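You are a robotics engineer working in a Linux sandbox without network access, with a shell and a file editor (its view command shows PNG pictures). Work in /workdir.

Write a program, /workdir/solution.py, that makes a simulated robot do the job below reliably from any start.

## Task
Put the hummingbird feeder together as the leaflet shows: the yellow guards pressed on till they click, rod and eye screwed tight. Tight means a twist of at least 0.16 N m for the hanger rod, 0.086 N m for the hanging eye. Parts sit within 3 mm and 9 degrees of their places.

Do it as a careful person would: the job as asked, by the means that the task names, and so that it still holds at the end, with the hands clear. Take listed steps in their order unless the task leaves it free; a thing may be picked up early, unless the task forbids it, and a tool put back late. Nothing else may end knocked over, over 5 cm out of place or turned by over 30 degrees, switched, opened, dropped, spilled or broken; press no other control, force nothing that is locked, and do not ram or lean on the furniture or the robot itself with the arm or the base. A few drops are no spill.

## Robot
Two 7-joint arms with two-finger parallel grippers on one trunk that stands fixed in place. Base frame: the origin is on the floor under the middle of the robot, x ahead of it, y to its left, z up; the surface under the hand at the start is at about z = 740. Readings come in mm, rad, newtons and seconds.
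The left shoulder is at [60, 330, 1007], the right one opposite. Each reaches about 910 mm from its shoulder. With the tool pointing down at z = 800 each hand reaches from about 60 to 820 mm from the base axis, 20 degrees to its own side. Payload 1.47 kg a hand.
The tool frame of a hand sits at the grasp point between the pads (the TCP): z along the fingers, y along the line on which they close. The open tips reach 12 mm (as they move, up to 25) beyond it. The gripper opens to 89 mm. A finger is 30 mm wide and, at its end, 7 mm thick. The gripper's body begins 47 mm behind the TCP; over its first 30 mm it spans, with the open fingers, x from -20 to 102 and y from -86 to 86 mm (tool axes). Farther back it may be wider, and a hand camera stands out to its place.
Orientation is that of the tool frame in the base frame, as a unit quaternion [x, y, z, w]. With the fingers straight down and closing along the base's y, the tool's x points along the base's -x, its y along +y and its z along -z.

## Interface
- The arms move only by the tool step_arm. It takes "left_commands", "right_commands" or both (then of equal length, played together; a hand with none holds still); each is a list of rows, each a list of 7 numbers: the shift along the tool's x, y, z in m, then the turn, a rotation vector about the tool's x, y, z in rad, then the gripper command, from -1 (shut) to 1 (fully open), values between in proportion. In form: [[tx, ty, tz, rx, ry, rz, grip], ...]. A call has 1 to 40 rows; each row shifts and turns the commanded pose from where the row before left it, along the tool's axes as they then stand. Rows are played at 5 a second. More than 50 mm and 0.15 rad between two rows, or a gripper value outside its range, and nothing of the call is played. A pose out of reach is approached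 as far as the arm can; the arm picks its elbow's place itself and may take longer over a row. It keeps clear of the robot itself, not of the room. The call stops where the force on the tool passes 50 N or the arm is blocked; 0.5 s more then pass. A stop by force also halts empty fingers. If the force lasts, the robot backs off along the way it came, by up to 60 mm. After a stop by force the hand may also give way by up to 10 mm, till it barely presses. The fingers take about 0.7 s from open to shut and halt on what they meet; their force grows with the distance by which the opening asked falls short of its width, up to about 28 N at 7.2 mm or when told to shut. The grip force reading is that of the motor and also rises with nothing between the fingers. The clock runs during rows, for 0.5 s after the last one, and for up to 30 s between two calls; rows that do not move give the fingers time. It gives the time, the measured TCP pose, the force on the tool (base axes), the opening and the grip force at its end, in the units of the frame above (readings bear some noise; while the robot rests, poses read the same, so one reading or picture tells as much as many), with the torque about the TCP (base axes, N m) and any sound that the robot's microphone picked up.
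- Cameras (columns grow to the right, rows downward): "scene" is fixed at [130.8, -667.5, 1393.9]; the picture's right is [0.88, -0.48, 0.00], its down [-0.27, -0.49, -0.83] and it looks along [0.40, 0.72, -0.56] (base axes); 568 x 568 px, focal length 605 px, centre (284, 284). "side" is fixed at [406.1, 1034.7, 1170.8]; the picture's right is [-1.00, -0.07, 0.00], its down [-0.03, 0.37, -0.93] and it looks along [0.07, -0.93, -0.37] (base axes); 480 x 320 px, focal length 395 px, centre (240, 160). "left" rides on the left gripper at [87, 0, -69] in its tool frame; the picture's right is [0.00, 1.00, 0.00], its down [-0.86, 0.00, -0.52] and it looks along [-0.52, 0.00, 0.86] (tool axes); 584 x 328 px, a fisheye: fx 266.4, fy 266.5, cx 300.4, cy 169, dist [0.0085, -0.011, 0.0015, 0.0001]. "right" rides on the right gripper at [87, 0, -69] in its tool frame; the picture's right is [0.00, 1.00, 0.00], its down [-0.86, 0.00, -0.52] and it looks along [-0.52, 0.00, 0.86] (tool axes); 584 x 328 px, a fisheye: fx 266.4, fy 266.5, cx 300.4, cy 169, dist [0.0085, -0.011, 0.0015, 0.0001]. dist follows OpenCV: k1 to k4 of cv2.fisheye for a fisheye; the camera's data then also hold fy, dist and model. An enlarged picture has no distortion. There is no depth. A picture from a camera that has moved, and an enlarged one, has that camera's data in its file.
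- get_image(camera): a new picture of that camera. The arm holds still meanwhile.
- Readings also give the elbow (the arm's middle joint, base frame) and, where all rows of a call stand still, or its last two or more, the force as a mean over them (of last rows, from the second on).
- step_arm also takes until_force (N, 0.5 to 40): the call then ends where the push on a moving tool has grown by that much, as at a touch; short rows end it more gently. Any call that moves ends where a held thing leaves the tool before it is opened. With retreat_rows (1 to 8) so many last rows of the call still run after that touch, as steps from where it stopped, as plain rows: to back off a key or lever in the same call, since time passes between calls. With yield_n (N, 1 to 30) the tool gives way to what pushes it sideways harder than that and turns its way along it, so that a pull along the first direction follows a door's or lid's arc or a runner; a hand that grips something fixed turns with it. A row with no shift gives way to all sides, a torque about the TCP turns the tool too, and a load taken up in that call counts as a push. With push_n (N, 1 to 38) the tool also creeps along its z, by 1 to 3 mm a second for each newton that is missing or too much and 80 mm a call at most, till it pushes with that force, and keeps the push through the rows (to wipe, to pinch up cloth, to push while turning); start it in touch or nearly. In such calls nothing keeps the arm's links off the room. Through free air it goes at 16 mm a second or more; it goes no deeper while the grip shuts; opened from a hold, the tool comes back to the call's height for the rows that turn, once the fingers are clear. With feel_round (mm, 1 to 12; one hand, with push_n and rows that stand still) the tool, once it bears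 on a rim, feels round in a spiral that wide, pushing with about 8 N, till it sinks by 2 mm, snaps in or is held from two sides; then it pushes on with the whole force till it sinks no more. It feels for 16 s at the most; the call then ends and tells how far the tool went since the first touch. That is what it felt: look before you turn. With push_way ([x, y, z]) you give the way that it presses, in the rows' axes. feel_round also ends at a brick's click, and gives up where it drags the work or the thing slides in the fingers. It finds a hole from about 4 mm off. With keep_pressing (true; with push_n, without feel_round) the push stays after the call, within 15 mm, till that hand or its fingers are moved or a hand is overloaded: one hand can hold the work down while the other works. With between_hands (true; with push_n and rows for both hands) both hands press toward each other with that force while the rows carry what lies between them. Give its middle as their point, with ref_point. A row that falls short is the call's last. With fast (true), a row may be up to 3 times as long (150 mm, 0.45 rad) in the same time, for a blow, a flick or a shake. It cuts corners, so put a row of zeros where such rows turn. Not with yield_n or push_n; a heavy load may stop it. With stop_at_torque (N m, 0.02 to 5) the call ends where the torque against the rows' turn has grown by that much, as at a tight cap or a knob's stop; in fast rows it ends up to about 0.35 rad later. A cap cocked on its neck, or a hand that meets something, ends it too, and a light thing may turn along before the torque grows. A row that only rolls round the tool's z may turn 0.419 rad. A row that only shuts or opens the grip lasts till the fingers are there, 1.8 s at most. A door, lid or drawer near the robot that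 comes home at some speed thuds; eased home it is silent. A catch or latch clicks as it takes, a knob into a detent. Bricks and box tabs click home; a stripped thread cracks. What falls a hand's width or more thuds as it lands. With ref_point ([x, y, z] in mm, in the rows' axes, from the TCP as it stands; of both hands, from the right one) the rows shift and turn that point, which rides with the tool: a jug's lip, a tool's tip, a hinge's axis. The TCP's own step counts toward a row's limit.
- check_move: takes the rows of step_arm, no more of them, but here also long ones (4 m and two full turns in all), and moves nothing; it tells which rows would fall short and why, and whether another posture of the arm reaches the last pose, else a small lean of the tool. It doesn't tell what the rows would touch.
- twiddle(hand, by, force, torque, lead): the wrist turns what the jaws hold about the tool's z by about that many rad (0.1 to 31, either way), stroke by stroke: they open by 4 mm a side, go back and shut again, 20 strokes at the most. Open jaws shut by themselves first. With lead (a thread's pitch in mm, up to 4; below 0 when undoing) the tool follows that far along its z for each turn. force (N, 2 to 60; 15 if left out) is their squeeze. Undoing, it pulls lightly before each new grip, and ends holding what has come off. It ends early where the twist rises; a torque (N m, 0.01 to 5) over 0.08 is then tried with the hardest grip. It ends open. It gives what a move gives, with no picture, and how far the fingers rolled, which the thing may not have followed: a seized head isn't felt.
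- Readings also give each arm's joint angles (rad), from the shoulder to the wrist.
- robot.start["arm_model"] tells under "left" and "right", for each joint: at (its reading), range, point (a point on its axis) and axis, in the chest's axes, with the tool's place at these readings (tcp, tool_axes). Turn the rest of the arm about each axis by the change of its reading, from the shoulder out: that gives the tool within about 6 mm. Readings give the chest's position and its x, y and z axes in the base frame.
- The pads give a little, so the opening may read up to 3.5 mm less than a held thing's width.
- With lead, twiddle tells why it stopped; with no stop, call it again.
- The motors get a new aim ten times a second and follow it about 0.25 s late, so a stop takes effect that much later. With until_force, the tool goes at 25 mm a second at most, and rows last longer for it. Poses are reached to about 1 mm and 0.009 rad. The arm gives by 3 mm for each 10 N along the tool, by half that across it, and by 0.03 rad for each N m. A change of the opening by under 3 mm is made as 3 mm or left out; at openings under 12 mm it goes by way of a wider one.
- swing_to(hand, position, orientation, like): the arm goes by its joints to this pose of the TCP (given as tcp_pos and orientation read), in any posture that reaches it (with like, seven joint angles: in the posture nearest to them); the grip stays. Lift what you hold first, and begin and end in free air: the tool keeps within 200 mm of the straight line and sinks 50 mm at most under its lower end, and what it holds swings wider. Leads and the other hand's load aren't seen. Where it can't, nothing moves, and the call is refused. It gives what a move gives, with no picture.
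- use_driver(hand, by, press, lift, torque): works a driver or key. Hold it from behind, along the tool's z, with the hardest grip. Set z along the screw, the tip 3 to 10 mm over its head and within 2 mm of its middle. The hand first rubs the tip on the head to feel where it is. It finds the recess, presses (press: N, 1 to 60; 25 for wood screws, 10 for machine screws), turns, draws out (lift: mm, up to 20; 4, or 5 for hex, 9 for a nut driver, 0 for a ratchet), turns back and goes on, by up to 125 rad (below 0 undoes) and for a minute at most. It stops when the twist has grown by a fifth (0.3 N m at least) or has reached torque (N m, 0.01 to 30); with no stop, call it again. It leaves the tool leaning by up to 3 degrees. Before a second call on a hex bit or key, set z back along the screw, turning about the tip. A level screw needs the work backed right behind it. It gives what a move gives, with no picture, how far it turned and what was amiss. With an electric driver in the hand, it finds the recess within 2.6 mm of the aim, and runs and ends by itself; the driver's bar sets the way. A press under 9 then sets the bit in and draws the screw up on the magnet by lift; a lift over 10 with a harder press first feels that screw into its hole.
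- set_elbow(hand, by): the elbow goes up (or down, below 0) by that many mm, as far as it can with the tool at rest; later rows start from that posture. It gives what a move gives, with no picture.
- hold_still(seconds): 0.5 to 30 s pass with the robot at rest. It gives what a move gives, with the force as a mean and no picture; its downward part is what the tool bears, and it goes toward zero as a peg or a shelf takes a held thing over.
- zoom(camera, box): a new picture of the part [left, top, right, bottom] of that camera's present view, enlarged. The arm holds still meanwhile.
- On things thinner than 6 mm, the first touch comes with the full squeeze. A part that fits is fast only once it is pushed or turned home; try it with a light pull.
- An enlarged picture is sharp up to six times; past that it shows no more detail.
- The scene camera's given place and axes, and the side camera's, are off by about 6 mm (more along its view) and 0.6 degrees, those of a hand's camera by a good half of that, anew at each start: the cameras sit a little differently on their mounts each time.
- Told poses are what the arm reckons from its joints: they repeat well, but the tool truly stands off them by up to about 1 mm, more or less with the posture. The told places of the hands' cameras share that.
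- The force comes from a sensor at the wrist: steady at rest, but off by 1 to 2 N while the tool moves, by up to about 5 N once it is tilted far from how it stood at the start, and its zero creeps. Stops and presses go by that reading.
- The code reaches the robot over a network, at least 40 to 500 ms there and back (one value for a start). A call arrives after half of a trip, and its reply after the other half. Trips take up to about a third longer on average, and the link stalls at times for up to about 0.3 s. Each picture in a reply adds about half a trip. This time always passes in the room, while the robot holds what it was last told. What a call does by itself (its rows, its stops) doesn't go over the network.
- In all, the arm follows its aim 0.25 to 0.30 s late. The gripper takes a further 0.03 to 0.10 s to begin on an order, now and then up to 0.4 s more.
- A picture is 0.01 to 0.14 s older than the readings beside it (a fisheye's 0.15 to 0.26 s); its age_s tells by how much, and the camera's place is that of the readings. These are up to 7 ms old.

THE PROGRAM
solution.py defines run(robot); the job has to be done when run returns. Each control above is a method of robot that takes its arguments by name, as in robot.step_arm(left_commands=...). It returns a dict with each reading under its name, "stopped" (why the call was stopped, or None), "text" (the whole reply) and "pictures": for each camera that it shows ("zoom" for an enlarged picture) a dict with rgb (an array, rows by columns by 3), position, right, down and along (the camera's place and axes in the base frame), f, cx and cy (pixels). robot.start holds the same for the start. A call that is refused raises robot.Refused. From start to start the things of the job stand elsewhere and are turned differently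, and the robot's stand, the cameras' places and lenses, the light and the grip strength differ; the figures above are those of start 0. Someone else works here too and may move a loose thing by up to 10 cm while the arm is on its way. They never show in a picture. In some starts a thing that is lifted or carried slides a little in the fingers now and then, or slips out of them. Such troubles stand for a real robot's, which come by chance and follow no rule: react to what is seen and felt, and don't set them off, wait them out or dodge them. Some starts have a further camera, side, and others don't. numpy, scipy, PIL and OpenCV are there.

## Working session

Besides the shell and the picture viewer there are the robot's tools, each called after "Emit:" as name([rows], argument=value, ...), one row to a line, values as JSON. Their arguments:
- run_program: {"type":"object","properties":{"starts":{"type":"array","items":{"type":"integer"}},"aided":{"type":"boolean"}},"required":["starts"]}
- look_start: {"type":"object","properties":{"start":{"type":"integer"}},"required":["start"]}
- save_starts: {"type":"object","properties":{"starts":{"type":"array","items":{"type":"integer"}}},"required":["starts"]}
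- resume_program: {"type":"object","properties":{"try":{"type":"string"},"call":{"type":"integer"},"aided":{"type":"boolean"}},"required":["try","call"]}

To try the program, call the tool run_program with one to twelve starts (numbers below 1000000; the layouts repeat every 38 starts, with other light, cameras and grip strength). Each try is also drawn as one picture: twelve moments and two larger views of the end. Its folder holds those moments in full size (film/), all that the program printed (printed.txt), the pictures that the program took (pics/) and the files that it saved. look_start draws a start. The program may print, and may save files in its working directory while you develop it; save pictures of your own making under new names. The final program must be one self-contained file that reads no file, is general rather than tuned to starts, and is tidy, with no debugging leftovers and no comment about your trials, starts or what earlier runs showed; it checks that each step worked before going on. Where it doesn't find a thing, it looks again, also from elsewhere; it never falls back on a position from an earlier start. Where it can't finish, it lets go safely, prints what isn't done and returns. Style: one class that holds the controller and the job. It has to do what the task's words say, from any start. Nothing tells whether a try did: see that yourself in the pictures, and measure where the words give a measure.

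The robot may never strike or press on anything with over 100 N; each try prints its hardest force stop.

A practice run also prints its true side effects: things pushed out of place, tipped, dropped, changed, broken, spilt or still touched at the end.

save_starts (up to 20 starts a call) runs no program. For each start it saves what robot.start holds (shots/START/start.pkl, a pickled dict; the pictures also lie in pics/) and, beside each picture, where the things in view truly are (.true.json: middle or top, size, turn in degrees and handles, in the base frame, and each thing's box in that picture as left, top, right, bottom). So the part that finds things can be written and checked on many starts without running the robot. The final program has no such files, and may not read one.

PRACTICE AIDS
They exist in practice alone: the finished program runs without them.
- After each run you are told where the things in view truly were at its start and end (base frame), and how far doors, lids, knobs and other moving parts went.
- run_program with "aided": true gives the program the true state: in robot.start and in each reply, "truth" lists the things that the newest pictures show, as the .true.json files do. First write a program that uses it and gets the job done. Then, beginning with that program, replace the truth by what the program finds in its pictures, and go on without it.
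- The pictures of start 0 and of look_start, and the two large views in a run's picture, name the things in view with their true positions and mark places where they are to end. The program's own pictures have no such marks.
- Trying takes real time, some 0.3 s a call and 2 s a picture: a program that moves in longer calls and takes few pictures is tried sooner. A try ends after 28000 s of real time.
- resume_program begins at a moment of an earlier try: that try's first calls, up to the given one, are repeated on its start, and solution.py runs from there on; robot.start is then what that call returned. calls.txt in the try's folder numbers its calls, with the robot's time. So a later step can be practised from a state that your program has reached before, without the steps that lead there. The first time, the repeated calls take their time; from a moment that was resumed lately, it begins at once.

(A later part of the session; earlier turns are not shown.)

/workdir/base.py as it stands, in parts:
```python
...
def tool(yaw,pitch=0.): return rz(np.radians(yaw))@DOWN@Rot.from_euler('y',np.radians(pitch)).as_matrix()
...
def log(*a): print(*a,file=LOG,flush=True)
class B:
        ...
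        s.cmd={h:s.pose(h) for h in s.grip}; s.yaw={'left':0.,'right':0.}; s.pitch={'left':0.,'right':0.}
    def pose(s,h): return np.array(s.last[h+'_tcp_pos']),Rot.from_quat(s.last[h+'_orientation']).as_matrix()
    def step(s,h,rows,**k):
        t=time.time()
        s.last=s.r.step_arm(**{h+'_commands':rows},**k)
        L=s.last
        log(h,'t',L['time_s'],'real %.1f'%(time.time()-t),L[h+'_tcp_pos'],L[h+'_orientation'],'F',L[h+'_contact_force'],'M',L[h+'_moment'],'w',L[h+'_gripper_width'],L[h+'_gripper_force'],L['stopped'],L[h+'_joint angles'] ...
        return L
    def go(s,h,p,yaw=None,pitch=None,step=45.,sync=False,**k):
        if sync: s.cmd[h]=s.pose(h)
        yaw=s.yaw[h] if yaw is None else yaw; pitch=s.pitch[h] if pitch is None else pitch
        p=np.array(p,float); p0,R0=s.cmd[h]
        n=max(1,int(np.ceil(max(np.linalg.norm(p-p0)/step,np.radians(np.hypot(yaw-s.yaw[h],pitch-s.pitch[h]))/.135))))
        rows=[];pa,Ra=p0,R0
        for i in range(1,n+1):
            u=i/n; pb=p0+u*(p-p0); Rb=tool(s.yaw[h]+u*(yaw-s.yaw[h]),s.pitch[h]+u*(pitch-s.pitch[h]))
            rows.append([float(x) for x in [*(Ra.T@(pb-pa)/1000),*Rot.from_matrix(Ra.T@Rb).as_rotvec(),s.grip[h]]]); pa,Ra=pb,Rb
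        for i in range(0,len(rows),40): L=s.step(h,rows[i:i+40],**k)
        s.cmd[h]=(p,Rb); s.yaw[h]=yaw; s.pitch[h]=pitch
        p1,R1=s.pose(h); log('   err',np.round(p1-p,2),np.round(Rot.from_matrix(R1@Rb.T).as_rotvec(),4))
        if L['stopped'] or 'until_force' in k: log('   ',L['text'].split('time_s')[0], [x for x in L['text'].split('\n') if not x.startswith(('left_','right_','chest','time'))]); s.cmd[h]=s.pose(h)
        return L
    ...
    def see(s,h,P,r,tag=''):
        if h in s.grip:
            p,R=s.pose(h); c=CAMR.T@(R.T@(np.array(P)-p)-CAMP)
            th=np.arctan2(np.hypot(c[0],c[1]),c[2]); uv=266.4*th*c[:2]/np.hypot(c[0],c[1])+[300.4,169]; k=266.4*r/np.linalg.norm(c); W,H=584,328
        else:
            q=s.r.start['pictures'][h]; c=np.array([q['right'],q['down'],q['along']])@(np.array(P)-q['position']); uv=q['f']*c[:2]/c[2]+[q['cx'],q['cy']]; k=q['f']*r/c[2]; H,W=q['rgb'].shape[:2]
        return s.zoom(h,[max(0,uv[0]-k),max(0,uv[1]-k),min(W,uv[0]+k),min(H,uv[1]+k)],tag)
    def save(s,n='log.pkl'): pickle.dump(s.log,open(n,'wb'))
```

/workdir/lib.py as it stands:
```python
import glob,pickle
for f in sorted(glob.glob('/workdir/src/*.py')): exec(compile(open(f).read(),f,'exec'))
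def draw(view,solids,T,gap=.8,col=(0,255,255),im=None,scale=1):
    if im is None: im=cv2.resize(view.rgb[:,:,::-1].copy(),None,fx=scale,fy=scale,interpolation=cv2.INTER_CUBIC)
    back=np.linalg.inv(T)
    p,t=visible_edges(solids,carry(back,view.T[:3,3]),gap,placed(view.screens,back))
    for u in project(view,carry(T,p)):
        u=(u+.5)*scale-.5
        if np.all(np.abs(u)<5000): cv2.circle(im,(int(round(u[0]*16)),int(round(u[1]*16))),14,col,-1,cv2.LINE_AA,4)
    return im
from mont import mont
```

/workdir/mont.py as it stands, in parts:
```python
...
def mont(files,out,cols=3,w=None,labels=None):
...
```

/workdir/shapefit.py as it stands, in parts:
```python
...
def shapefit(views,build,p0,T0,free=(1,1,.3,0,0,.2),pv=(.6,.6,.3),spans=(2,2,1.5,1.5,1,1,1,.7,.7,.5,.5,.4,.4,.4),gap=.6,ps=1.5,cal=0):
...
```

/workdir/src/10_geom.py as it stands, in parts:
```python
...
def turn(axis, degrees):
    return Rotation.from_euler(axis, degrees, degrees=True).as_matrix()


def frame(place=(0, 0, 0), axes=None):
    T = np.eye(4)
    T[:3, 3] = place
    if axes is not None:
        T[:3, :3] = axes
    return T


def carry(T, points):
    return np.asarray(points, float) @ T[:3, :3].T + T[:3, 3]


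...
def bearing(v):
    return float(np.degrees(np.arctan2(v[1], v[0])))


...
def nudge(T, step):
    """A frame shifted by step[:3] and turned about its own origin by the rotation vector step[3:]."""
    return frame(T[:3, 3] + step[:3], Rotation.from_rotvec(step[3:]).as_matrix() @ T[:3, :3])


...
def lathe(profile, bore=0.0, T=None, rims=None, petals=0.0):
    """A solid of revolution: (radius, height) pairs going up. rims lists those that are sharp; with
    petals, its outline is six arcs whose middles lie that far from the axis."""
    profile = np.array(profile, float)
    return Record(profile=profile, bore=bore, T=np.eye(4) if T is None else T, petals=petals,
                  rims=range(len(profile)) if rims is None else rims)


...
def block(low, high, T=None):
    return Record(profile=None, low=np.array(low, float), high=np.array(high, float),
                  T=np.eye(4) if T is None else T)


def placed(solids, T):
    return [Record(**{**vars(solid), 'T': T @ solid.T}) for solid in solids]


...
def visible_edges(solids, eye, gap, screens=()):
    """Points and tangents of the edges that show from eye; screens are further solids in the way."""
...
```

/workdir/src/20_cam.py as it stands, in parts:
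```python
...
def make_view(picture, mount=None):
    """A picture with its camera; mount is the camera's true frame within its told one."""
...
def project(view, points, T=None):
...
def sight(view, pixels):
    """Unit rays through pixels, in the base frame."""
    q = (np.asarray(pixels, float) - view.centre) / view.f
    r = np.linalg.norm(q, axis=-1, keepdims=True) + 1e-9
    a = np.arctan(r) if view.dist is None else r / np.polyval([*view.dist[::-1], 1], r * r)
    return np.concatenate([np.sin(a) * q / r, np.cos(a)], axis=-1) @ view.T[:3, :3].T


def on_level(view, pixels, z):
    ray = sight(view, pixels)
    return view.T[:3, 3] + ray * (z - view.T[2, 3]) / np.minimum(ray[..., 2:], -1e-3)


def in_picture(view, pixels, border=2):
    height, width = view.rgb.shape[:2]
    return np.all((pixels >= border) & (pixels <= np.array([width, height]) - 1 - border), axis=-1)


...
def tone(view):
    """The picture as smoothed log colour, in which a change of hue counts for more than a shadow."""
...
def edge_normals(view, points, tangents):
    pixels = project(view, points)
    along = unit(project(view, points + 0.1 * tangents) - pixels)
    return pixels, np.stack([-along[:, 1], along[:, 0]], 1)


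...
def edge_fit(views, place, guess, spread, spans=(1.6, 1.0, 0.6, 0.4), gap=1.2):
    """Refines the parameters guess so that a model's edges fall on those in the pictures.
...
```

View /workdir/v/a.png

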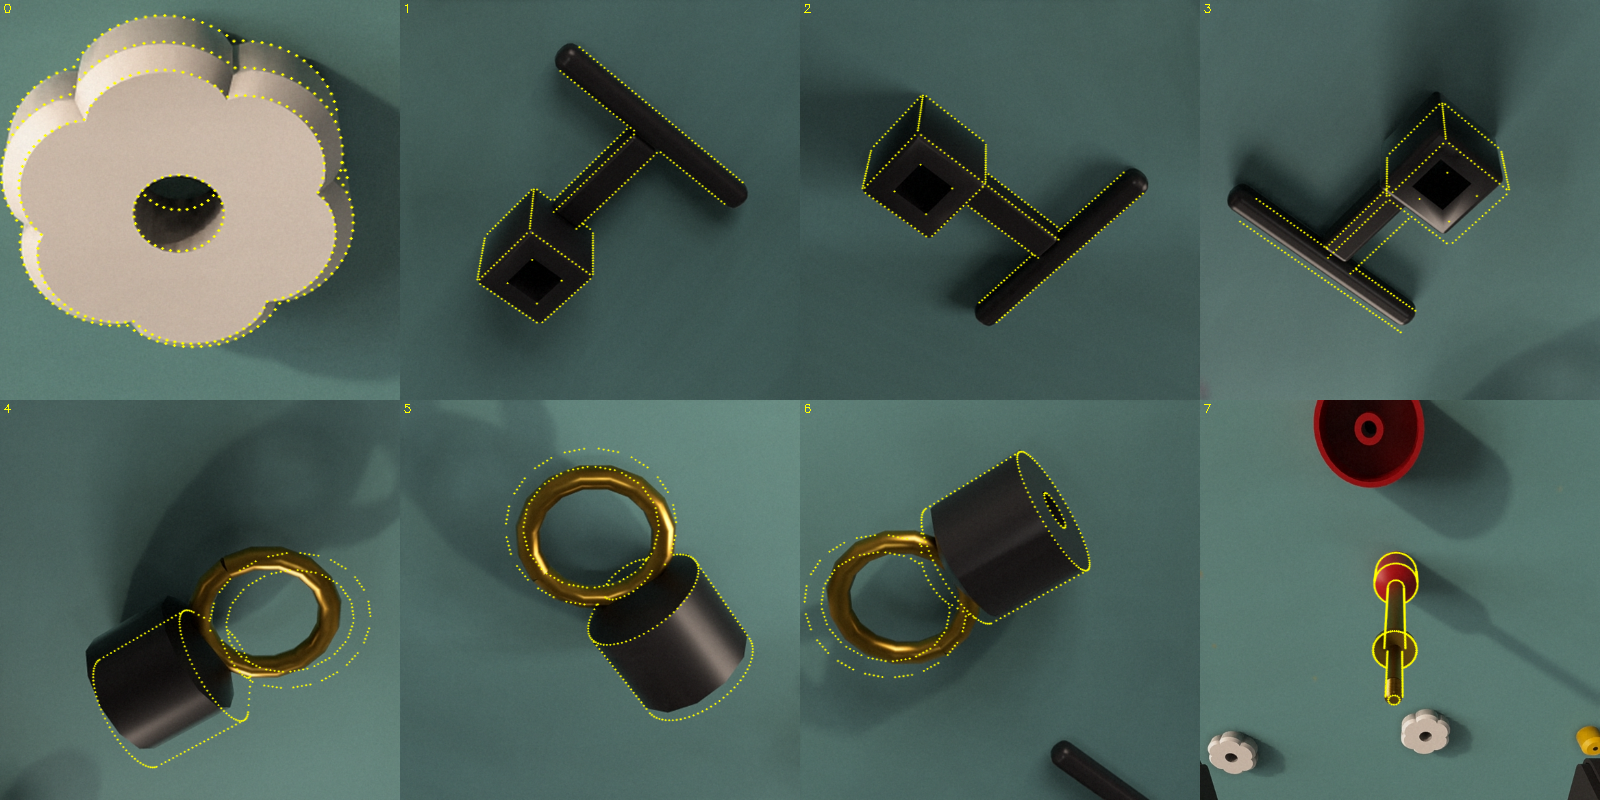

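```bash
cd /workdir; python3 - <<'E'
s=open('base.py').read()
s=s.replace("sync=False,**k):","sync=False,rest=0,**k):").replace("        for i in range(0,len(rows),40)","        rows+=[[0,0,0,0,0,0,s.grip[h]]]*rest\n        for i in range(0,len(rows),40)")
open('base.py','w').write(s)
E
cat base.py > solution.py; cat >> solution.py <<'E'
def run(robot):
  b=B(robot)
  try:
    F=np.array([520,-67,756.])
    for h,sg in (('right',-1),('left',1)):
        if h=='left': b.go('right',[400,-350,1000],-90,0)
        b.go(h,[520,-67,900],0)
        for yaw,pitch,d in [(0,0,45),(0,0,150),(90,0,150),(90,0,45),(180,0,45),(180,0,150),(180,25,110),(180,-25,110),(270,0,150),(270,0,45)]:
            yaw*=sg
            if yaw!=b.yaw[h] and b.cmd[h][0][2]<900: b.go(h,F+[0,0,150],None,0)
            if yaw!=b.yaw[h]: b.go(h,F+[0,0,150],yaw,0)
            if yaw==0:
                b.go(h,F-tool(yaw,pitch)[:,2]*d,yaw,pitch); b.see(h,F,28,'early'); b.step(h,[[0,0,0,0,0,0,1]])
            else: b.go(h,F-tool(yaw,pitch)[:,2]*d,yaw,pitch,rest=3)
            b.see(h,F,28,'flower')
        p=F+[0,0,45]
        for d in [(.3,0),(.6,0),(.9,0),(1.2,0),(.9,0),(.6,0),(.3,0),(0,0),(0,.3),(0,.6),(0,.9),(0,1.2),(0,.9),(0,.6),(0,.3),(0,0)]:
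            b.go(h,p+[*d,0]); 
            if d in [(1.2,0),(0,0),(0,1.2)]: b.see(h,F,28,'micro')
        b.go(h,F+[0,0,150])
    h='left'
    for tag,P,r,views in [('eye',[478,80,758],32,[(270,60),(180,60),(90,60),(0,60)]),('perch',[460,151,753],34,[(0,60),(90,60),(180,60),(270,60)]),('guard',[435,10,753],18,[(270,60),(180,60),(90,60)])]:
        b.go(h,np.array(P)+[0,0,110])
        for yaw,d in views:
            b.go(h,np.array(P)+[0,0,d+10],yaw,0,rest=3); b.see(h,P,r,tag)
        b.go(h,np.array(P)+[0,0,110])
    C=np.array([636,305,758.])
    for yaw,d in [(90,80),(180,80),(270,80)]:
        b.go(h,C+[0,0,d],yaw,0,rest=3); b.see(h,C,95,'cover'); b.see(h,C,40,'cover')
    Bs=np.array([615,76,790.])
    b.go(h,C+[0,0,130])
    for yaw,d in [(270,100),(180,100),(90,100)]:
        b.go(h,Bs+[0,0,d],yaw,0,rest=3); b.see(h,Bs,95,'basin'); b.see(h,Bs+[0,0,5],30,'stud')
    b.go(h,[560,76,900],0,0,rest=3)
    for P in ([-20,0],[0,0]): b.see(h,[615,76,770],100,'basinside')
    b.go(h,[480,76,860],0,0,rest=3); b.see(h,[615,76,770],80,'basinside')
  finally: b.save()
E
```

```text
(no output)
```

Emit:
run_program(starts=[0])

```text
start 0: the program ran to its end; ended at 184 s after 155 calls; force stops 0; side effects: none; picture: runs/006_start0/film.png
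truly, at the start (base frame, mm): feeder basin middle [615.0, 76.0, 780.0], turned 96.0 degrees; feeder cover middle [636.0, 305.0, 758.0], turned 159.0 degrees; port flower middle [520.0, -67.0, 751.0], turned -20.0 degrees; feeder perch middle [467.0, 519.0, 753.0], turned 20.0 degrees; port flower middle [647.0, -190.0, 751.0], turned -33.0 degrees; feeder perch middle [460.0, 151.0, 753.0], turned -132.0 degrees; port flower middle [745.0, 6.0, 751.0], turned -46.0 degrees; feeder perch middle [460.0, 349.0, 753.0], turned -88.0 degrees; port flower middle [667.0, -330.0, 751.0], turned -156.0 degrees; feeder perch middle [598.0, 468.0, 753.0], turned 142.0 degrees; ant moat middle [455.0, -222.0, 758.0], turned -100.0 degrees; bee guard middle [783.0, 145.0, 753.0], turned 19.0 degrees; bee guard middle [435.0, 10.0, 753.0], turned -48.0 degrees; bee guard middle [654.0, -71.0, 753.0], turned 92.0 degrees; bee guard middle [767.0, -188.0, 753.0], turned 157.0 degrees; hanger rod middle [530.0, -210.0, 810.0], turned 0.0 degrees
truly, at the end (base frame, mm): feeder basin middle [615.0, 76.0, 780.0], turned 96.0 degrees; feeder cover middle [636.0, 305.0, 758.0], turned 159.0 degrees; port flower middle [520.0, -67.0, 751.0], turned -20.0 degrees; feeder perch middle [467.0, 519.0, 753.0], turned 20.0 degrees; port flower middle [647.0, -190.0, 751.0], turned -33.0 degrees; feeder perch middle [460.0, 151.0, 753.0], turned -132.0 degrees; port flower middle [745.0, 6.0, 751.0], turned -46.0 degrees; feeder perch middle [460.0, 349.0, 753.0], turned -88.0 degrees; port flower middle [667.0, -330.0, 751.0], turned -156.0 degrees; feeder perch middle [598.0, 468.0, 753.0], turned 142.0 degrees; ant moat middle [455.0, -222.0, 758.0], turned -100.0 degrees; bee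 guard middle [783.0, 145.0, 753.0], turned 19.0 degrees; bee guard middle [435.0, 10.0, 753.0], turned -48.0 degrees; bee guard middle [654.0, -71.0, 753.0], turned 92.0 degrees; bee guard middle [767.0, -188.0, 753.0], turned 157.0 degrees; hanger rod middle [530.0, -210.0, 810.0], turned 0.0 degrees
```

```bash
cd /workdir; cat > t3.py <<'E'
from shapefit import *
from scipy.optimize import least_squares
L=pickle.load(open('runs/006_start0/log.pkl','rb'))
F=[lathe([(18,0),(18,7),(16.1,9)],bore=4.45,petals=8)]
for h in ('right','left'):
    obs=[]
    for l in L:
        if l['hand']!=h or l['tag'] not in('flower','early','micro'): continue
        v=make_view(l['pic'])
        m=(v.rgb[:,:,0].astype(int)>v.rgb[:,:,1]+3)&(v.rgb[:,:,2]>90); n,lab,st,ce=cv2.connectedComponentsWithStats(m.astype(np.uint8)); P=on_level(v,ce[1+st[1:,4].argmax()],754)
        x,sh=edge_fit([v],lambda x,w:(F,frame(x[:3],turn('z',x[3])),w.T),[*P[:2],746,10],[2,2,5,5],spans=(2.5,2,1.6,1,.6,.4),gap=.7)
        print(h,l['tag'],l['last'][h+'_tcp_pos'],x,round(sh,2))
        if l['tag']=='flower': obs.append((v,project(v,x[:3]+[0,0,7])))
    def res(x):
        M=nudge(np.eye(4),x[:6]); P=np.array([x[6],x[7],753.])
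        return np.concatenate([(project(v,P,v.told@M)-o)/v.f*np.linalg.norm(v.told[:3,3]-P) for v,o in obs]+[x[:3]/3*.1,x[3:6]/.006*.1])
    r=least_squares(res,[0]*6+[520,-67]); print(r.x[:3],np.degrees(r.x[3:6]),r.x[6:]); print(np.round(r.fun[:-6].reshape(-1,2),2).tolist())
    pickle.dump(nudge(np.eye(4),r.x[:6]),open(f'm_{h}.pkl','wb'))
E
python3 t3.py; grep -v zoom runs/006_start0/log.txt | grep -A1 "^right" | grep -v "^--" | paste - - | sed -n 18,36p | awk '{print $6,$7,$8}' | tr '\n' ' '
```

```text
right early [520.2, -65.5, 801.0] [519.28 -71.09 749.53  10.1 ] 0.41
right flower [519.9, -66.7, 800.7] [519.62 -70.96 749.51  10.15] 0.45
right early [519.7, -66.5, 906.2] [523.15 -70.14 746.52  10.06] 0.92
right flower [519.6, -66.7, 905.5] [522.88 -70.25 746.38  10.03] 0.91
right flower [519.6, -67.1, 905.9] [518.26 -70.86 746.37  10.03] 0.93
right flower [519.8, -67.2, 800.8] [518.2  -70.83 746.13  10.01] 0.92
right flower [519.9, -66.7, 800.9] [517.79 -66.51 746.23  10.08] 0.91
right flower [520.0, -66.7, 905.9] [517.54 -66.26 746.46  10.06] 0.92
right flower [473.2, -66.6, 856.2] [517.39 -66.22 745.16   9.99] 0.93
right flower [566.4, -67.0, 855.1] [518.15 -66.07 747.35  10.09] 0.88
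right flower [519.8, -66.8, 906.1] [522.25 -65.73 746.49  10.01] 0.92
right flower [520.7, -67.0, 801.0] [521.71 -69.7  750.09  10.1 ] 0.3
right micro [522.0, -66.7, 801.1] [521.82 -69.8  750.16   9.88] 0.31
right micro [520.6, -66.3, 801.0] [521.37 -69.86 750.14   9.95] 0.3
right micro [519.8, -65.6, 801.0] [521.58 -70.09 750.27  10.19] 0.32
right micro [520.8, -66.5, 801.0] [521.53 -69.99 750.26   9.95] 0.3
[ 2.19 -1.62 -2.09] [ 0.16 -0.04  0.05] [520.08 -68.44]
[[0.55, 0.03], [-0.26, -0.14], [-0.25, 0.23], [-0.18, -0.17], [-0.14, -0.14], [0.12, 0.1], [0.14, -0.3], [0.3, 0.11], [0.11, -0.07], [-0.4, 0.36]]
left early [520.0, -66.6, 800.9] [515.18 -67.25 749.74  10.  ] 0.41
left flower [519.9, -66.7, 801.0] [515.97 -66.87 749.78  10.05] 0.38
left early [520.0, -66.7, 905.7] [519.5  -65.64 746.24   9.93] 0.9
left flower [520.3, -66.9, 905.8] [519.3  -65.75 746.37   9.94] 0.9
left flower [520.2, -66.6, 905.7] [519.71 -69.11 746.28   9.92] 0.89
left flower [519.9, -66.8, 800.7] [519.31 -73.32 750.26  10.24] 0.36
left flower [520.3, -66.9, 800.7] [523.06 -68.07 746.61   9.99] 0.92
left flower [520.0, -67.0, 905.8] [522.98 -68.8  746.38   9.95] 0.93
left flower [473.7, -67.0, 855.5] [522.94 -68.4  747.22   9.87] 0.95
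left flower [560.8, -66.3, 856.5] [524.3  -67.58 745.13  10.02] 0.8
left flower [511.9, -66.7, 903.8] [522.5  -65.36 746.45   9.88] 0.93
left flower [517.3, -65.8, 798.0] [521.98 -65.08 746.41   9.89] 0.91
left micro [518.2, -66.2, 798.2] [522.1  -65.06 746.3    9.88] 0.92
left micro [518.3, -66.1, 798.2] [522.11 -64.98 746.28   9.87] 0.92
left micro [517.4, -66.0, 798.3] [522.02 -65.12 746.42   9.87] 0.91
left micro [517.4, -66.0, 798.3] [522.02 -65.15 746.37   9.88] 0.93
[-0.23  5.56  7.7 ] [ 1.26 -0.27 -0.01] [520.96 -67.29]
[[0.47, -0.03], [-0.22, -0.32], [0.08, -0.12], [-0.83, 0.56], [0.13, -0.55], [-0.19, 0.02], [0.06, -0.08], [0.88, 0.84], [-0.25, -0.07], [-0.13, -0.22]]
[520.7, -67.0, 801.1] [520.7, -67.0, 801.1] [520.7, -67.0, 801.1] [522.0, -66.7, 801.1] [520.6, -67.1, 800.9] [521.8, -67.0, 800.9] [520.5, -66.2, 801.0] [520.6, -66.3, 801.0] [520.6, -66.3, 801.0] [520.6, -66.3, 801.0] [520.6, -66.3, 801.0] [519.8, -65.6, 801.0] [519.9, -65.7, 801.0] [520.8, -66.5, 801.0] [520.8, -66.5, 801.0] [520.8, -66.5, 801.0] [519.9, -67.3, 906.5] [400.0, -349.8, 999.4] 
```

```bash
cd /workdir; grep "^right" runs/006_start0/log.txt | sed -n 17,33p | sed 's/F .*None//' | cut -d' ' -f3,6- ; grep -v zoom runs/006_start0/log.txt | grep -A1 "^left" | grep -v "^--" | paste - - | sed -n '12,30p' | sed 's/F .* w / /' | cut -d' ' -f6-8,15- | cut -c1-170
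```

```text
35.0 [519.8, -66.8, 906.1] [0.707, -0.707, 0.001, -0.002]  [1.023, 0.295, -0.552, 1.899, 0.183, 0.993, 1.962]
37.1 [520.7, -67.0, 801.0] [0.707, -0.707, 0.001, -0.002]  [0.962, 0.471, -0.471, 1.984, 0.307, 0.749, 1.878]
38.1 [520.7, -67.0, 801.1] [0.707, -0.707, 0.001, -0.002]  [0.962, 0.471, -0.471, 1.984, 0.307, 0.749, 1.878]
39.0 [520.7, -67.0, 801.1] [0.707, -0.707, 0.001, -0.002]  [0.962, 0.471, -0.471, 1.984, 0.307, 0.749, 1.878]
39.8 [520.7, -67.0, 801.1] [0.707, -0.707, 0.001, -0.002]  [0.962, 0.471, -0.471, 1.984, 0.307, 0.749, 1.878]
40.7 [522.0, -66.7, 801.1] [0.707, -0.707, 0.001, -0.002]  [0.958, 0.476, -0.471, 1.979, 0.309, 0.752, 1.876]
41.7 [520.6, -67.1, 800.9] [0.707, -0.707, 0.001, -0.002]  [0.962, 0.471, -0.471, 1.984, 0.307, 0.749, 1.878]
42.5 [521.8, -67.0, 800.9] [0.707, -0.707, 0.001, -0.002]  [0.96, 0.475, -0.471, 1.981, 0.309, 0.75, 1.876]
43.4 [520.5, -66.2, 801.0] [0.707, -0.707, 0.001, -0.002]  [0.962, 0.473, -0.471, 1.984, 0.307, 0.749, 1.88]
44.4 [520.6, -66.3, 801.0] [0.707, -0.707, 0.001, -0.002]  [0.962, 0.473, -0.471, 1.984, 0.307, 0.749, 1.878]
45.4 [520.6, -66.3, 801.0] [0.707, -0.707, 0.001, -0.002]  [0.962, 0.473, -0.471, 1.984, 0.307, 0.749, 1.878]
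46.3 [520.6, -66.3, 801.0] [0.707, -0.707, 0.001, -0.002]  [0.962, 0.473, -0.471, 1.984, 0.307, 0.749, 1.878]
47.1 [520.6, -66.3, 801.0] [0.707, -0.707, 0.001, -0.002]  [0.962, 0.473, -0.471, 1.984, 0.307, 0.749, 1.878]
48.0 [519.8, -65.6, 801.0] [0.707, -0.707, 0.001, -0.002]  [0.963, 0.471, -0.471, 1.986, 0.307, 0.749, 1.881]
49.0 [519.9, -65.7, 801.0] [0.707, -0.707, 0.001, -0.002]  [0.963, 0.471, -0.471, 1.986, 0.307, 0.749, 1.881]
49.9 [520.8, -66.5, 801.0] [0.707, -0.707, 0.001, -0.002]  [0.962, 0.473, -0.471, 1.983, 0.307, 0.749, 1.878]
50.7 [520.8, -66.5, 801.0] [0.707, -0.707, 0.001, -0.002]  [0.962, 0.473, -0.471, 1.984, 0.307, 0.749, 1.878]
[473.7, -67.0, 855.5] 0.0 None [1.901, 0.703, -1.126, 2.058, 0.56, 0.525, 0.515]	   err [ 0.19  0.   -0.19] [-0.002   0.0031 -0.0004]
[560.8, -66.3, 856.5] 0.1 None [0.674, 1.283, -0.562, 0.353, 0.726, 1.89, 0.52]	   err [-5.69  0.7   0.81] [-0.0039 -0.0561  0.0009]
[512.6, -63.9, 902.8] 0.1 None [1.466, 0.686, -0.97, 1.595, 0.574, 1.129, 0.377]	   err [-7.4  3.1 -3.2] [-0.   -0.06  0.  ]
[511.8, -66.5, 903.0] 0.1 None [1.585, 0.857, -1.213, 1.567, 0.81, 1.25, 1.833]	   err [-8.2  0.5 -3. ] [-0.0014 -0.0551  0.    ]
[511.9, -66.7, 903.8] 0.0 None [1.585, 0.857, -1.213, 1.567, 0.81, 1.25, 1.829]	   err [-8.1  0.3 -2.2] [-0.0014 -0.058  -0.0014]
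[517.3, -65.8, 798.0] 0.0 None [1.525, 0.991, -1.075, 1.628, 0.941, 1.072, 1.765]	   err [-2.7  1.2 -3. ] [-0.0014 -0.058  -0.0014]
[518.2, -66.2, 798.3] 0.0 None [1.522, 0.993, -1.073, 1.623, 0.941, 1.073, 1.766]	   err [-2.1  0.8 -2.7] [-0.0014 -0.058  -0.0014]
[518.3, -66.1, 798.2] 0.1 None [1.522, 0.993, -1.073, 1.623, 0.941, 1.073, 1.766]	   err [-2.3  0.9 -2.8] [-0.0014 -0.058  -0.0014]
[518.2, -66.2, 798.2] 0.0 None [1.522, 0.993, -1.073, 1.623, 0.941, 1.073, 1.766]	   err [-2.7  0.8 -2.8] [-0.0014 -0.058  -0.0014]
[518.2, -66.2, 798.2] 0.0 None [1.522, 0.993, -1.073, 1.623, 0.941, 1.073, 1.766]	   err [-3.   0.8 -2.8] [-0.0014 -0.058  -0.0014]
[518.3, -66.2, 798.2] 0.1 None [1.522, 0.993, -1.073, 1.623, 0.941, 1.073, 1.766]	   err [-2.6  0.8 -2.8] [-0.0014 -0.058  -0.0014]
[518.2, -66.2, 798.2] 0.1 None [1.522, 0.993, -1.073, 1.623, 0.941, 1.073, 1.766]	   err [-2.4  0.8 -2.8] [-0.0014 -0.058  -0.0014]
[518.3, -66.1, 798.2] 0.1 None [1.522, 0.993, -1.073, 1.623, 0.941, 1.073, 1.766]	   err [-2.   0.9 -2.8] [-0.0014 -0.058  -0.0014]
[518.3, -66.1, 798.2] 0.2 None [1.522, 0.993, -1.073, 1.623, 0.941, 1.073, 1.766]	   err [-1.7  0.9 -2.8] [-0.0014 -0.058  -0.0014]
[517.4, -65.9, 798.4] 0.0 None [1.525, 0.991, -1.075, 1.628, 0.941, 1.07, 1.765]	   err [-2.6  0.8 -2.6] [-0.0014 -0.058  -0.0014]
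[517.4, -66.0, 798.3] 0.0 None [1.524, 0.991, -1.075, 1.628, 0.941, 1.072, 1.765]	   err [-2.6  0.4 -2.7] [-0.0014 -0.058  -0.0014]
[517.4, -65.9, 798.3] 0.0 None [1.524, 0.991, -1.075, 1.628, 0.941, 1.072, 1.765]	   err [-2.6  0.2 -2.7] [-0.0014 -0.058  -0.0014]
[517.4, -66.0, 798.3] 0.0 None [1.524, 0.991, -1.075, 1.628, 0.941, 1.072, 1.765]	   err [-2.6 -0.2 -2.7] [-0.0014 -0.058  -0.0014]
[517.4, -66.0, 798.3] 0.0 None [1.524, 0.991, -1.075, 1.628, 0.941, 1.072, 1.765]	   err [-2.6  0.1 -2.7] [-0.0014 -0.058  -0.0014]
```

```bash
cd /workdir; cat >> src/20_cam.py <<'E'


def edge_field(view, shrink):
    """Edge direction (as a doubled angle) times a saturating strength, in a shrunken picture."""
    small = cv2.resize(tone(view), None, fx=shrink, fy=shrink, interpolation=cv2.INTER_AREA)
    gx, gy = (cv2.Sobel(small, cv2.CV_32F, dx, 1 - dx) / 4 for dx in (1, 0))
    field = np.dstack([(gx * gx - gy * gy).sum(axis=2), 2 * (gx * gy).sum(axis=2)])
    field /= (gx * gx + gy * gy).sum(axis=2, keepdims=True) + 0.07 ** 2
    return cv2.GaussianBlur(field, (0, 0), 0.8)


def edge_search(view, solids, frames, span, grain=0.45, normal=UP, gap=1.5):
    """Slides the model's edges over the picture, by up to span mm from each of the frames and across
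    normal. Gives (score, frame) for each, the best first."""
    scale = view.f / np.linalg.norm(frames[0][:3, 3] - view.T[:3, 3])
    shrink = min(1.0, 1 / (scale * grain))
    reach = int(np.ceil(span * scale * shrink))
    field = cv2.copyMakeBorder(edge_field(view, shrink), *[reach] * 4, cv2.BORDER_CONSTANT)
    found = []
    for T in frames:
        back = np.linalg.inv(T)
        points, tangents = visible_edges(solids, carry(back, view.T[:3, 3]), gap, placed(view.screens, back))
        points = carry(T, points)
        pixels, normals = edge_normals(view, points, tangents @ T[:3, :3].T)
        seen = in_picture(view, pixels, 2 / shrink)
        if seen.sum() < 12:
            found.append((0.0, T))
            continue
        cells = np.round((pixels[seen] + 0.5) * shrink - 0.5).astype(int)
        (nx, ny), low, high = normals[seen].T, cells.min(axis=0), cells.max(axis=0)
        stencil = np.zeros((*(high - low + 1)[::-1], 2), np.float32)
        np.add.at(stencil, tuple((cells - low).T[::-1]), np.stack([nx * nx - ny * ny, 2 * nx * ny], 1))
        window = field[low[1]:high[1] + 2 * reach + 1, low[0]:high[0] + 2 * reach + 1]
        _, score, _, where = cv2.minMaxLoc(cv2.matchTemplate(window, stencil, cv2.TM_CCORR))
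        middle = points[seen].mean(axis=0)
        ray = sight(view, project(view, middle) + (np.array(where) - reach) / shrink)
        shift = view.T[:3, 3] + ray * ((middle - view.T[:3, 3]) @ normal) / (ray @ normal) - middle
        found.append((score / (seen.sum() + 8), frame(T[:3, 3] + shift, T[:3, :3])))
    return sorted(found, key=lambda pair: -pair[0])
E
cat > t3.py <<'E'
from shapefit import *
import time
L=pickle.load(open('runs/006_start0/log.pkl','rb'))
F=[lathe([(18,0),(18,7),(16.1,9)],bore=4.45,petals=8)]
for h in ('right','left'):
    V=[make_view(l['pic']) for l in L if l['hand']==h and l['tag']=='flower']; obs=[]
    t=time.time()
    for v in V:
        sc,T=edge_search(v,F,[frame([520,-67,746],turn('z',a)) for a in range(0,60,10)],8)[0]
        x,sh=edge_fit([v],lambda x,w:(F,frame(x[:3],turn('z',x[3])),w.T),[*T[:3,3],bearing(T[:,0])],[2,2,5,5],gap=.7)
        obs.append(x); print(round(sc,2),round(sh,2),end='; ')
    print(time.time()-t)
    from scipy.optimize import least_squares
    def res(x):
        M=nudge(np.eye(4),x[:6]); P=np.array([x[6],x[7],753.])
        return np.concatenate([(project(v,P,v.told@M)-project(v,o[:3]+[0,0,7]))/v.f*np.linalg.norm(v.told[:3,3]-P) for v,o in zip(V,obs)]+[x[:3]/3*.1,x[3:6]/.006*.1])
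    r=least_squares(res,[0]*6+[520,-67]); print(r.x[:3],np.degrees(r.x[3:6]),r.x[6:]); print(np.round(r.fun[:-6].reshape(-1,2),2).tolist())
    x,sh=edge_fit(V,lambda x,w:(F,frame([x[6],x[7],746],turn('z',x[8])),w.told@nudge(np.eye(4),x[:6])),[*r.x,10],[3,3,3,.01,.01,.01,2,2,3],spans=(1,.8,.6,.4),gap=.7)
    print(x[:3],np.degrees(x[3:6]),x[6:],sh)
    pickle.dump(nudge(np.eye(4),x[:6]),open(f'm_{h}.pkl','wb'))
M=pickle.load(open('m_left.pkl','rb')); G=lambda tag:[make_view(l['pic'],M) for l in L if l['tag']==tag]
def flower(R,d,h,c,cz,hole): return [lathe([(R,0),(R,h-cz),(R-c,h)],bore=hole,petals=d)]
out=[]
def guard(r,h,h1,r2,d): return [lathe([(r,0),(r,h1),(r2,h)]),lathe([(d,h+.1),(d,h+.11)],rims=[1])]
ims=shapefit(G('guard'),guard,dict(r=8.5,h=14,h1=11,r2=6,d=1.8),frame([435,9,746]),free=(1,1,.3,0,0,0))
def perch(a,h,b,w,t,l,rb,lb,zb): return [block([-a,-a,0],[a,a,h]),block([-b,-b,h+.1],[b,b,h+.11]),block([a-1,-w,0],[l-1,w,t]),lathe([(rb-1.5,-lb-2),(rb,-lb),(rb,lb),(rb-1.5,lb+2)],T=frame([l,0,zb],turn('x',90)),rims=[])]
ims=shapefit(G('perch'),perch,dict(a=7.3,h=14.5,b=3.3,w=2.6,t=4.5,l=31,rb=2.5,lb=20,zb=2.5),frame([469.6,158.6,746],turn('z',-132)),free=(1,1,.3,0,0,.2)); out+=[cv2.resize(ims[1],(400,400))]
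def eye(r,h,h2,r2,b,R,t,zc,roll):
    s=[lathe([(r,0),(r,h),(r2,h2)]),lathe([(b,-.11),(b,-.1)],rims=[0])]
    for k in range(16): s.append(lathe([(t,-1.8),(t,1.8)],rims=[],T=frame([0,0,zc],turn('z',roll*10)@turn('y',22.5*k))@frame([R,0,0])))
    return s
ims=shapefit(G('eye'),eye,dict(r=10.7,h=17,h2=21,r2=5,b=3.1,R=10.5,t=1.7,zc=30,roll=0),frame([467.4,64.8,756.6],turn('z',33)@turn('y',90)@turn('z',90)),free=(1,1,1,.1,.1,.1)); out+=[cv2.resize(i,(400,400)) for i in ims[:2]]
def cover(R,t,rh,hh,b,p1,r1,h1,c1,p2,a,h2):
    s=[lathe([(R,0),(R,t)]),lathe([(rh,t),(rh,hh)],bore=b)]
    for k in range(4):
        T=frame(axes=turn('z',90*k)); s+=[lathe([(r1,t),(r1,h1-2),(r1-c1,h1)],T=T@frame([p1,0,0]),rims=[2]),block([p2-a,-a,t],[p2+a,a,h2],T)]
    return s
ims=shapefit(G('cover'),cover,dict(R=92,t=4,rh=14,hh=23.5,b=4.5,p1=47,r1=4,h1=23,c1=1,p2=78,a=3,h2=17),frame([636,305,746],turn('z',159)),free=(1,1,.3,0,0,.2),spans=(3,3,3,2,2,2,1.5,1,1,1,.7,.7,.5,.5),gap=1); out+=ims[:2]
def basin(R,ri,H,rp0,rp,hp,rs,Hs,c): return [lathe([(R,H-.2),(R,H)],bore=ri,rims=[1]),lathe([(rp0,3),(rp,hp)]),lathe([(rs,hp),(rs,Hs-1.6),(rs-c,Hs)],rims=[2])]
ims=shapefit(G('basin')+G('stud')+G('basinside'),basin,dict(R=82,ri=80,H=33,rp0=9,rp=7,hp=35,rs=4,Hs=68,c=1.2),frame([615,76,746]),free=(1,1,.1,0,0,0),spans=(4,4,3,3,2,2,1.5,1,1,1,.7,.7,.5,.5),gap=1,ps=3); out+=[ims[0],ims[3],ims[-1]]
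mont(out,'v/a.png',4,440)
E
time python3 t3.py
```

```text
0.64 0.89; 0.68 0.92; 0.69 0.93; 0.65 0.92; 0.69 0.91; 0.71 0.94; 0.72 0.93; 0.68 0.89; 0.7 0.93; 0.66 0.85; 0.686657190322876
[ 2.15 -2.63 -2.21] [-0.08 -0.02 -0.06] [520.25 -68.28]
[[0.1, 0.05], [-0.06, 0.02], [-0.03, 0.09], [-0.05, 0.07], [-0.32, 0.08], [-0.0, -0.06], [-0.0, -0.32], [0.17, 0.16], [-0.02, 0.06], [0.21, -0.15]]
[ 2.27 -2.22 -1.38] [ 0.04 -0.05 -0.09] [520.26 -68.24  10.12] 0.8504617217753947
0.69 0.9; 0.71 0.91; 0.69 0.9; 0.67 0.84; 0.69 0.93; 0.7 0.94; 0.72 0.95; 0.68 0.85; 0.7 0.95; 0.69 0.91; 0.6224415302276611
[-0.15  4.9   7.72] [ 1.11 -0.29 -0.01] [521.12 -67.14]
[[-0.03, -0.1], [-0.04, -0.17], [-0.05, 0.02], [-0.25, 0.28], [-0.04, -0.38], [-0.31, -0.13], [-0.08, -0.11], [0.85, 0.85], [-0.06, -0.2], [0.02, -0.05]]
[-0.22  2.08  1.43] [ 0.17 -0.29 -0.05] [521.13 -67.24   9.89] 0.791814946619217
{'r': 8.46, 'h': 13.96, 'h1': 11.45, 'r2': 5.94, 'd': 1.69} at [436.15   9.86 745.85] yaw -0.0 lean 0.0 met [0.98 1.   0.98] 
  per view [[-0.3, 0.23, -0.04], [0.46, 0.13, -0.05], [-0.11, -0.32, -0.05]]
{'a': 7.11, 'h': 14.29, 'b': 3.23, 'w': 2.74, 't': 4.11, 'l': 31.86, 'rb': 1.95, 'lb': 20.23, 'zb': 2.36} at [469.95 160.27 745.97] yaw -132.1 lean 0.0 met [0.83 0.8  0.83 0.48] 
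  per view [[-0.22, 0.27, -0.07], [-0.01, 0.02, 0.03], [0.58, 0.28, -0.08], [-0.34, -0.51, 0.09]]
{'r': 10.66, 'h': 15.91, 'h2': 19.71, 'r2': 4.36, 'b': 3.14, 'R': 10.74, 't': 1.35, 'zc': 29.28, 'roll': 0.04} at [467.42  66.6  756.29] yaw 123.0 lean 90.5 met [0.5  0.64 0.72 0.74] 
  per view [[0.05, 0.02, -0.01], [-0.0, 0.16, 0.02], [0.09, 0.13, 0.0], [-0.13, -0.24, -0.04]]
{'R': 91.5, 't': 3.06, 'rh': 13.97, 'hh': 19.31, 'b': 4.5, 'p1': 46.7, 'r1': 3.86, 'h1': 23.42, 'c1': 0.62, 'p2': 77.56, 'a': 2.67, 'h2': 17.85} at [636.97 304.94 745.85] yaw 159.3 lean 0.0 met [0.79 0.95 0.72 0.9  0.8  0.86] 
  per view [[-0.06, -0.19, -0.12], [0.05, -0.22, -0.06], [0.1, 0.01, -0.0], [-0.05, -0.05, 0.01], [0.04, 0.29, 0.05], [-0.04, 0.16, -0.03]]
{'R': 81.72, 'ri': 81.73, 'H': 34.22, 'rp0': 9.01, 'rp': 6.94, 'hp': 34.93, 'rs': 3.62, 'Hs': 66.67, 'c': 0.73} at [615.83  75.47 746.  ] yaw 0.0 lean 0.0 met [0.77 0.68 0.92 0.73 0.77 0.7  0.84 0.83 0.86] 
  per view [[0.41, -0.87, -0.29], [-0.55, -0.14, -0.13], [0.33, 0.21, 0.09], [0.3, 0.14, 0.01], [0.03, 0.29, 0.01], [0.36, 0.37, 0.06], [-0.23, 0.12, 0.12], [-0.26, 0.08, 0.11], [-0.37, -0.23, 0.04]]
real	0m23.011s
user	0m32.359s
sys	0m0.523s
```

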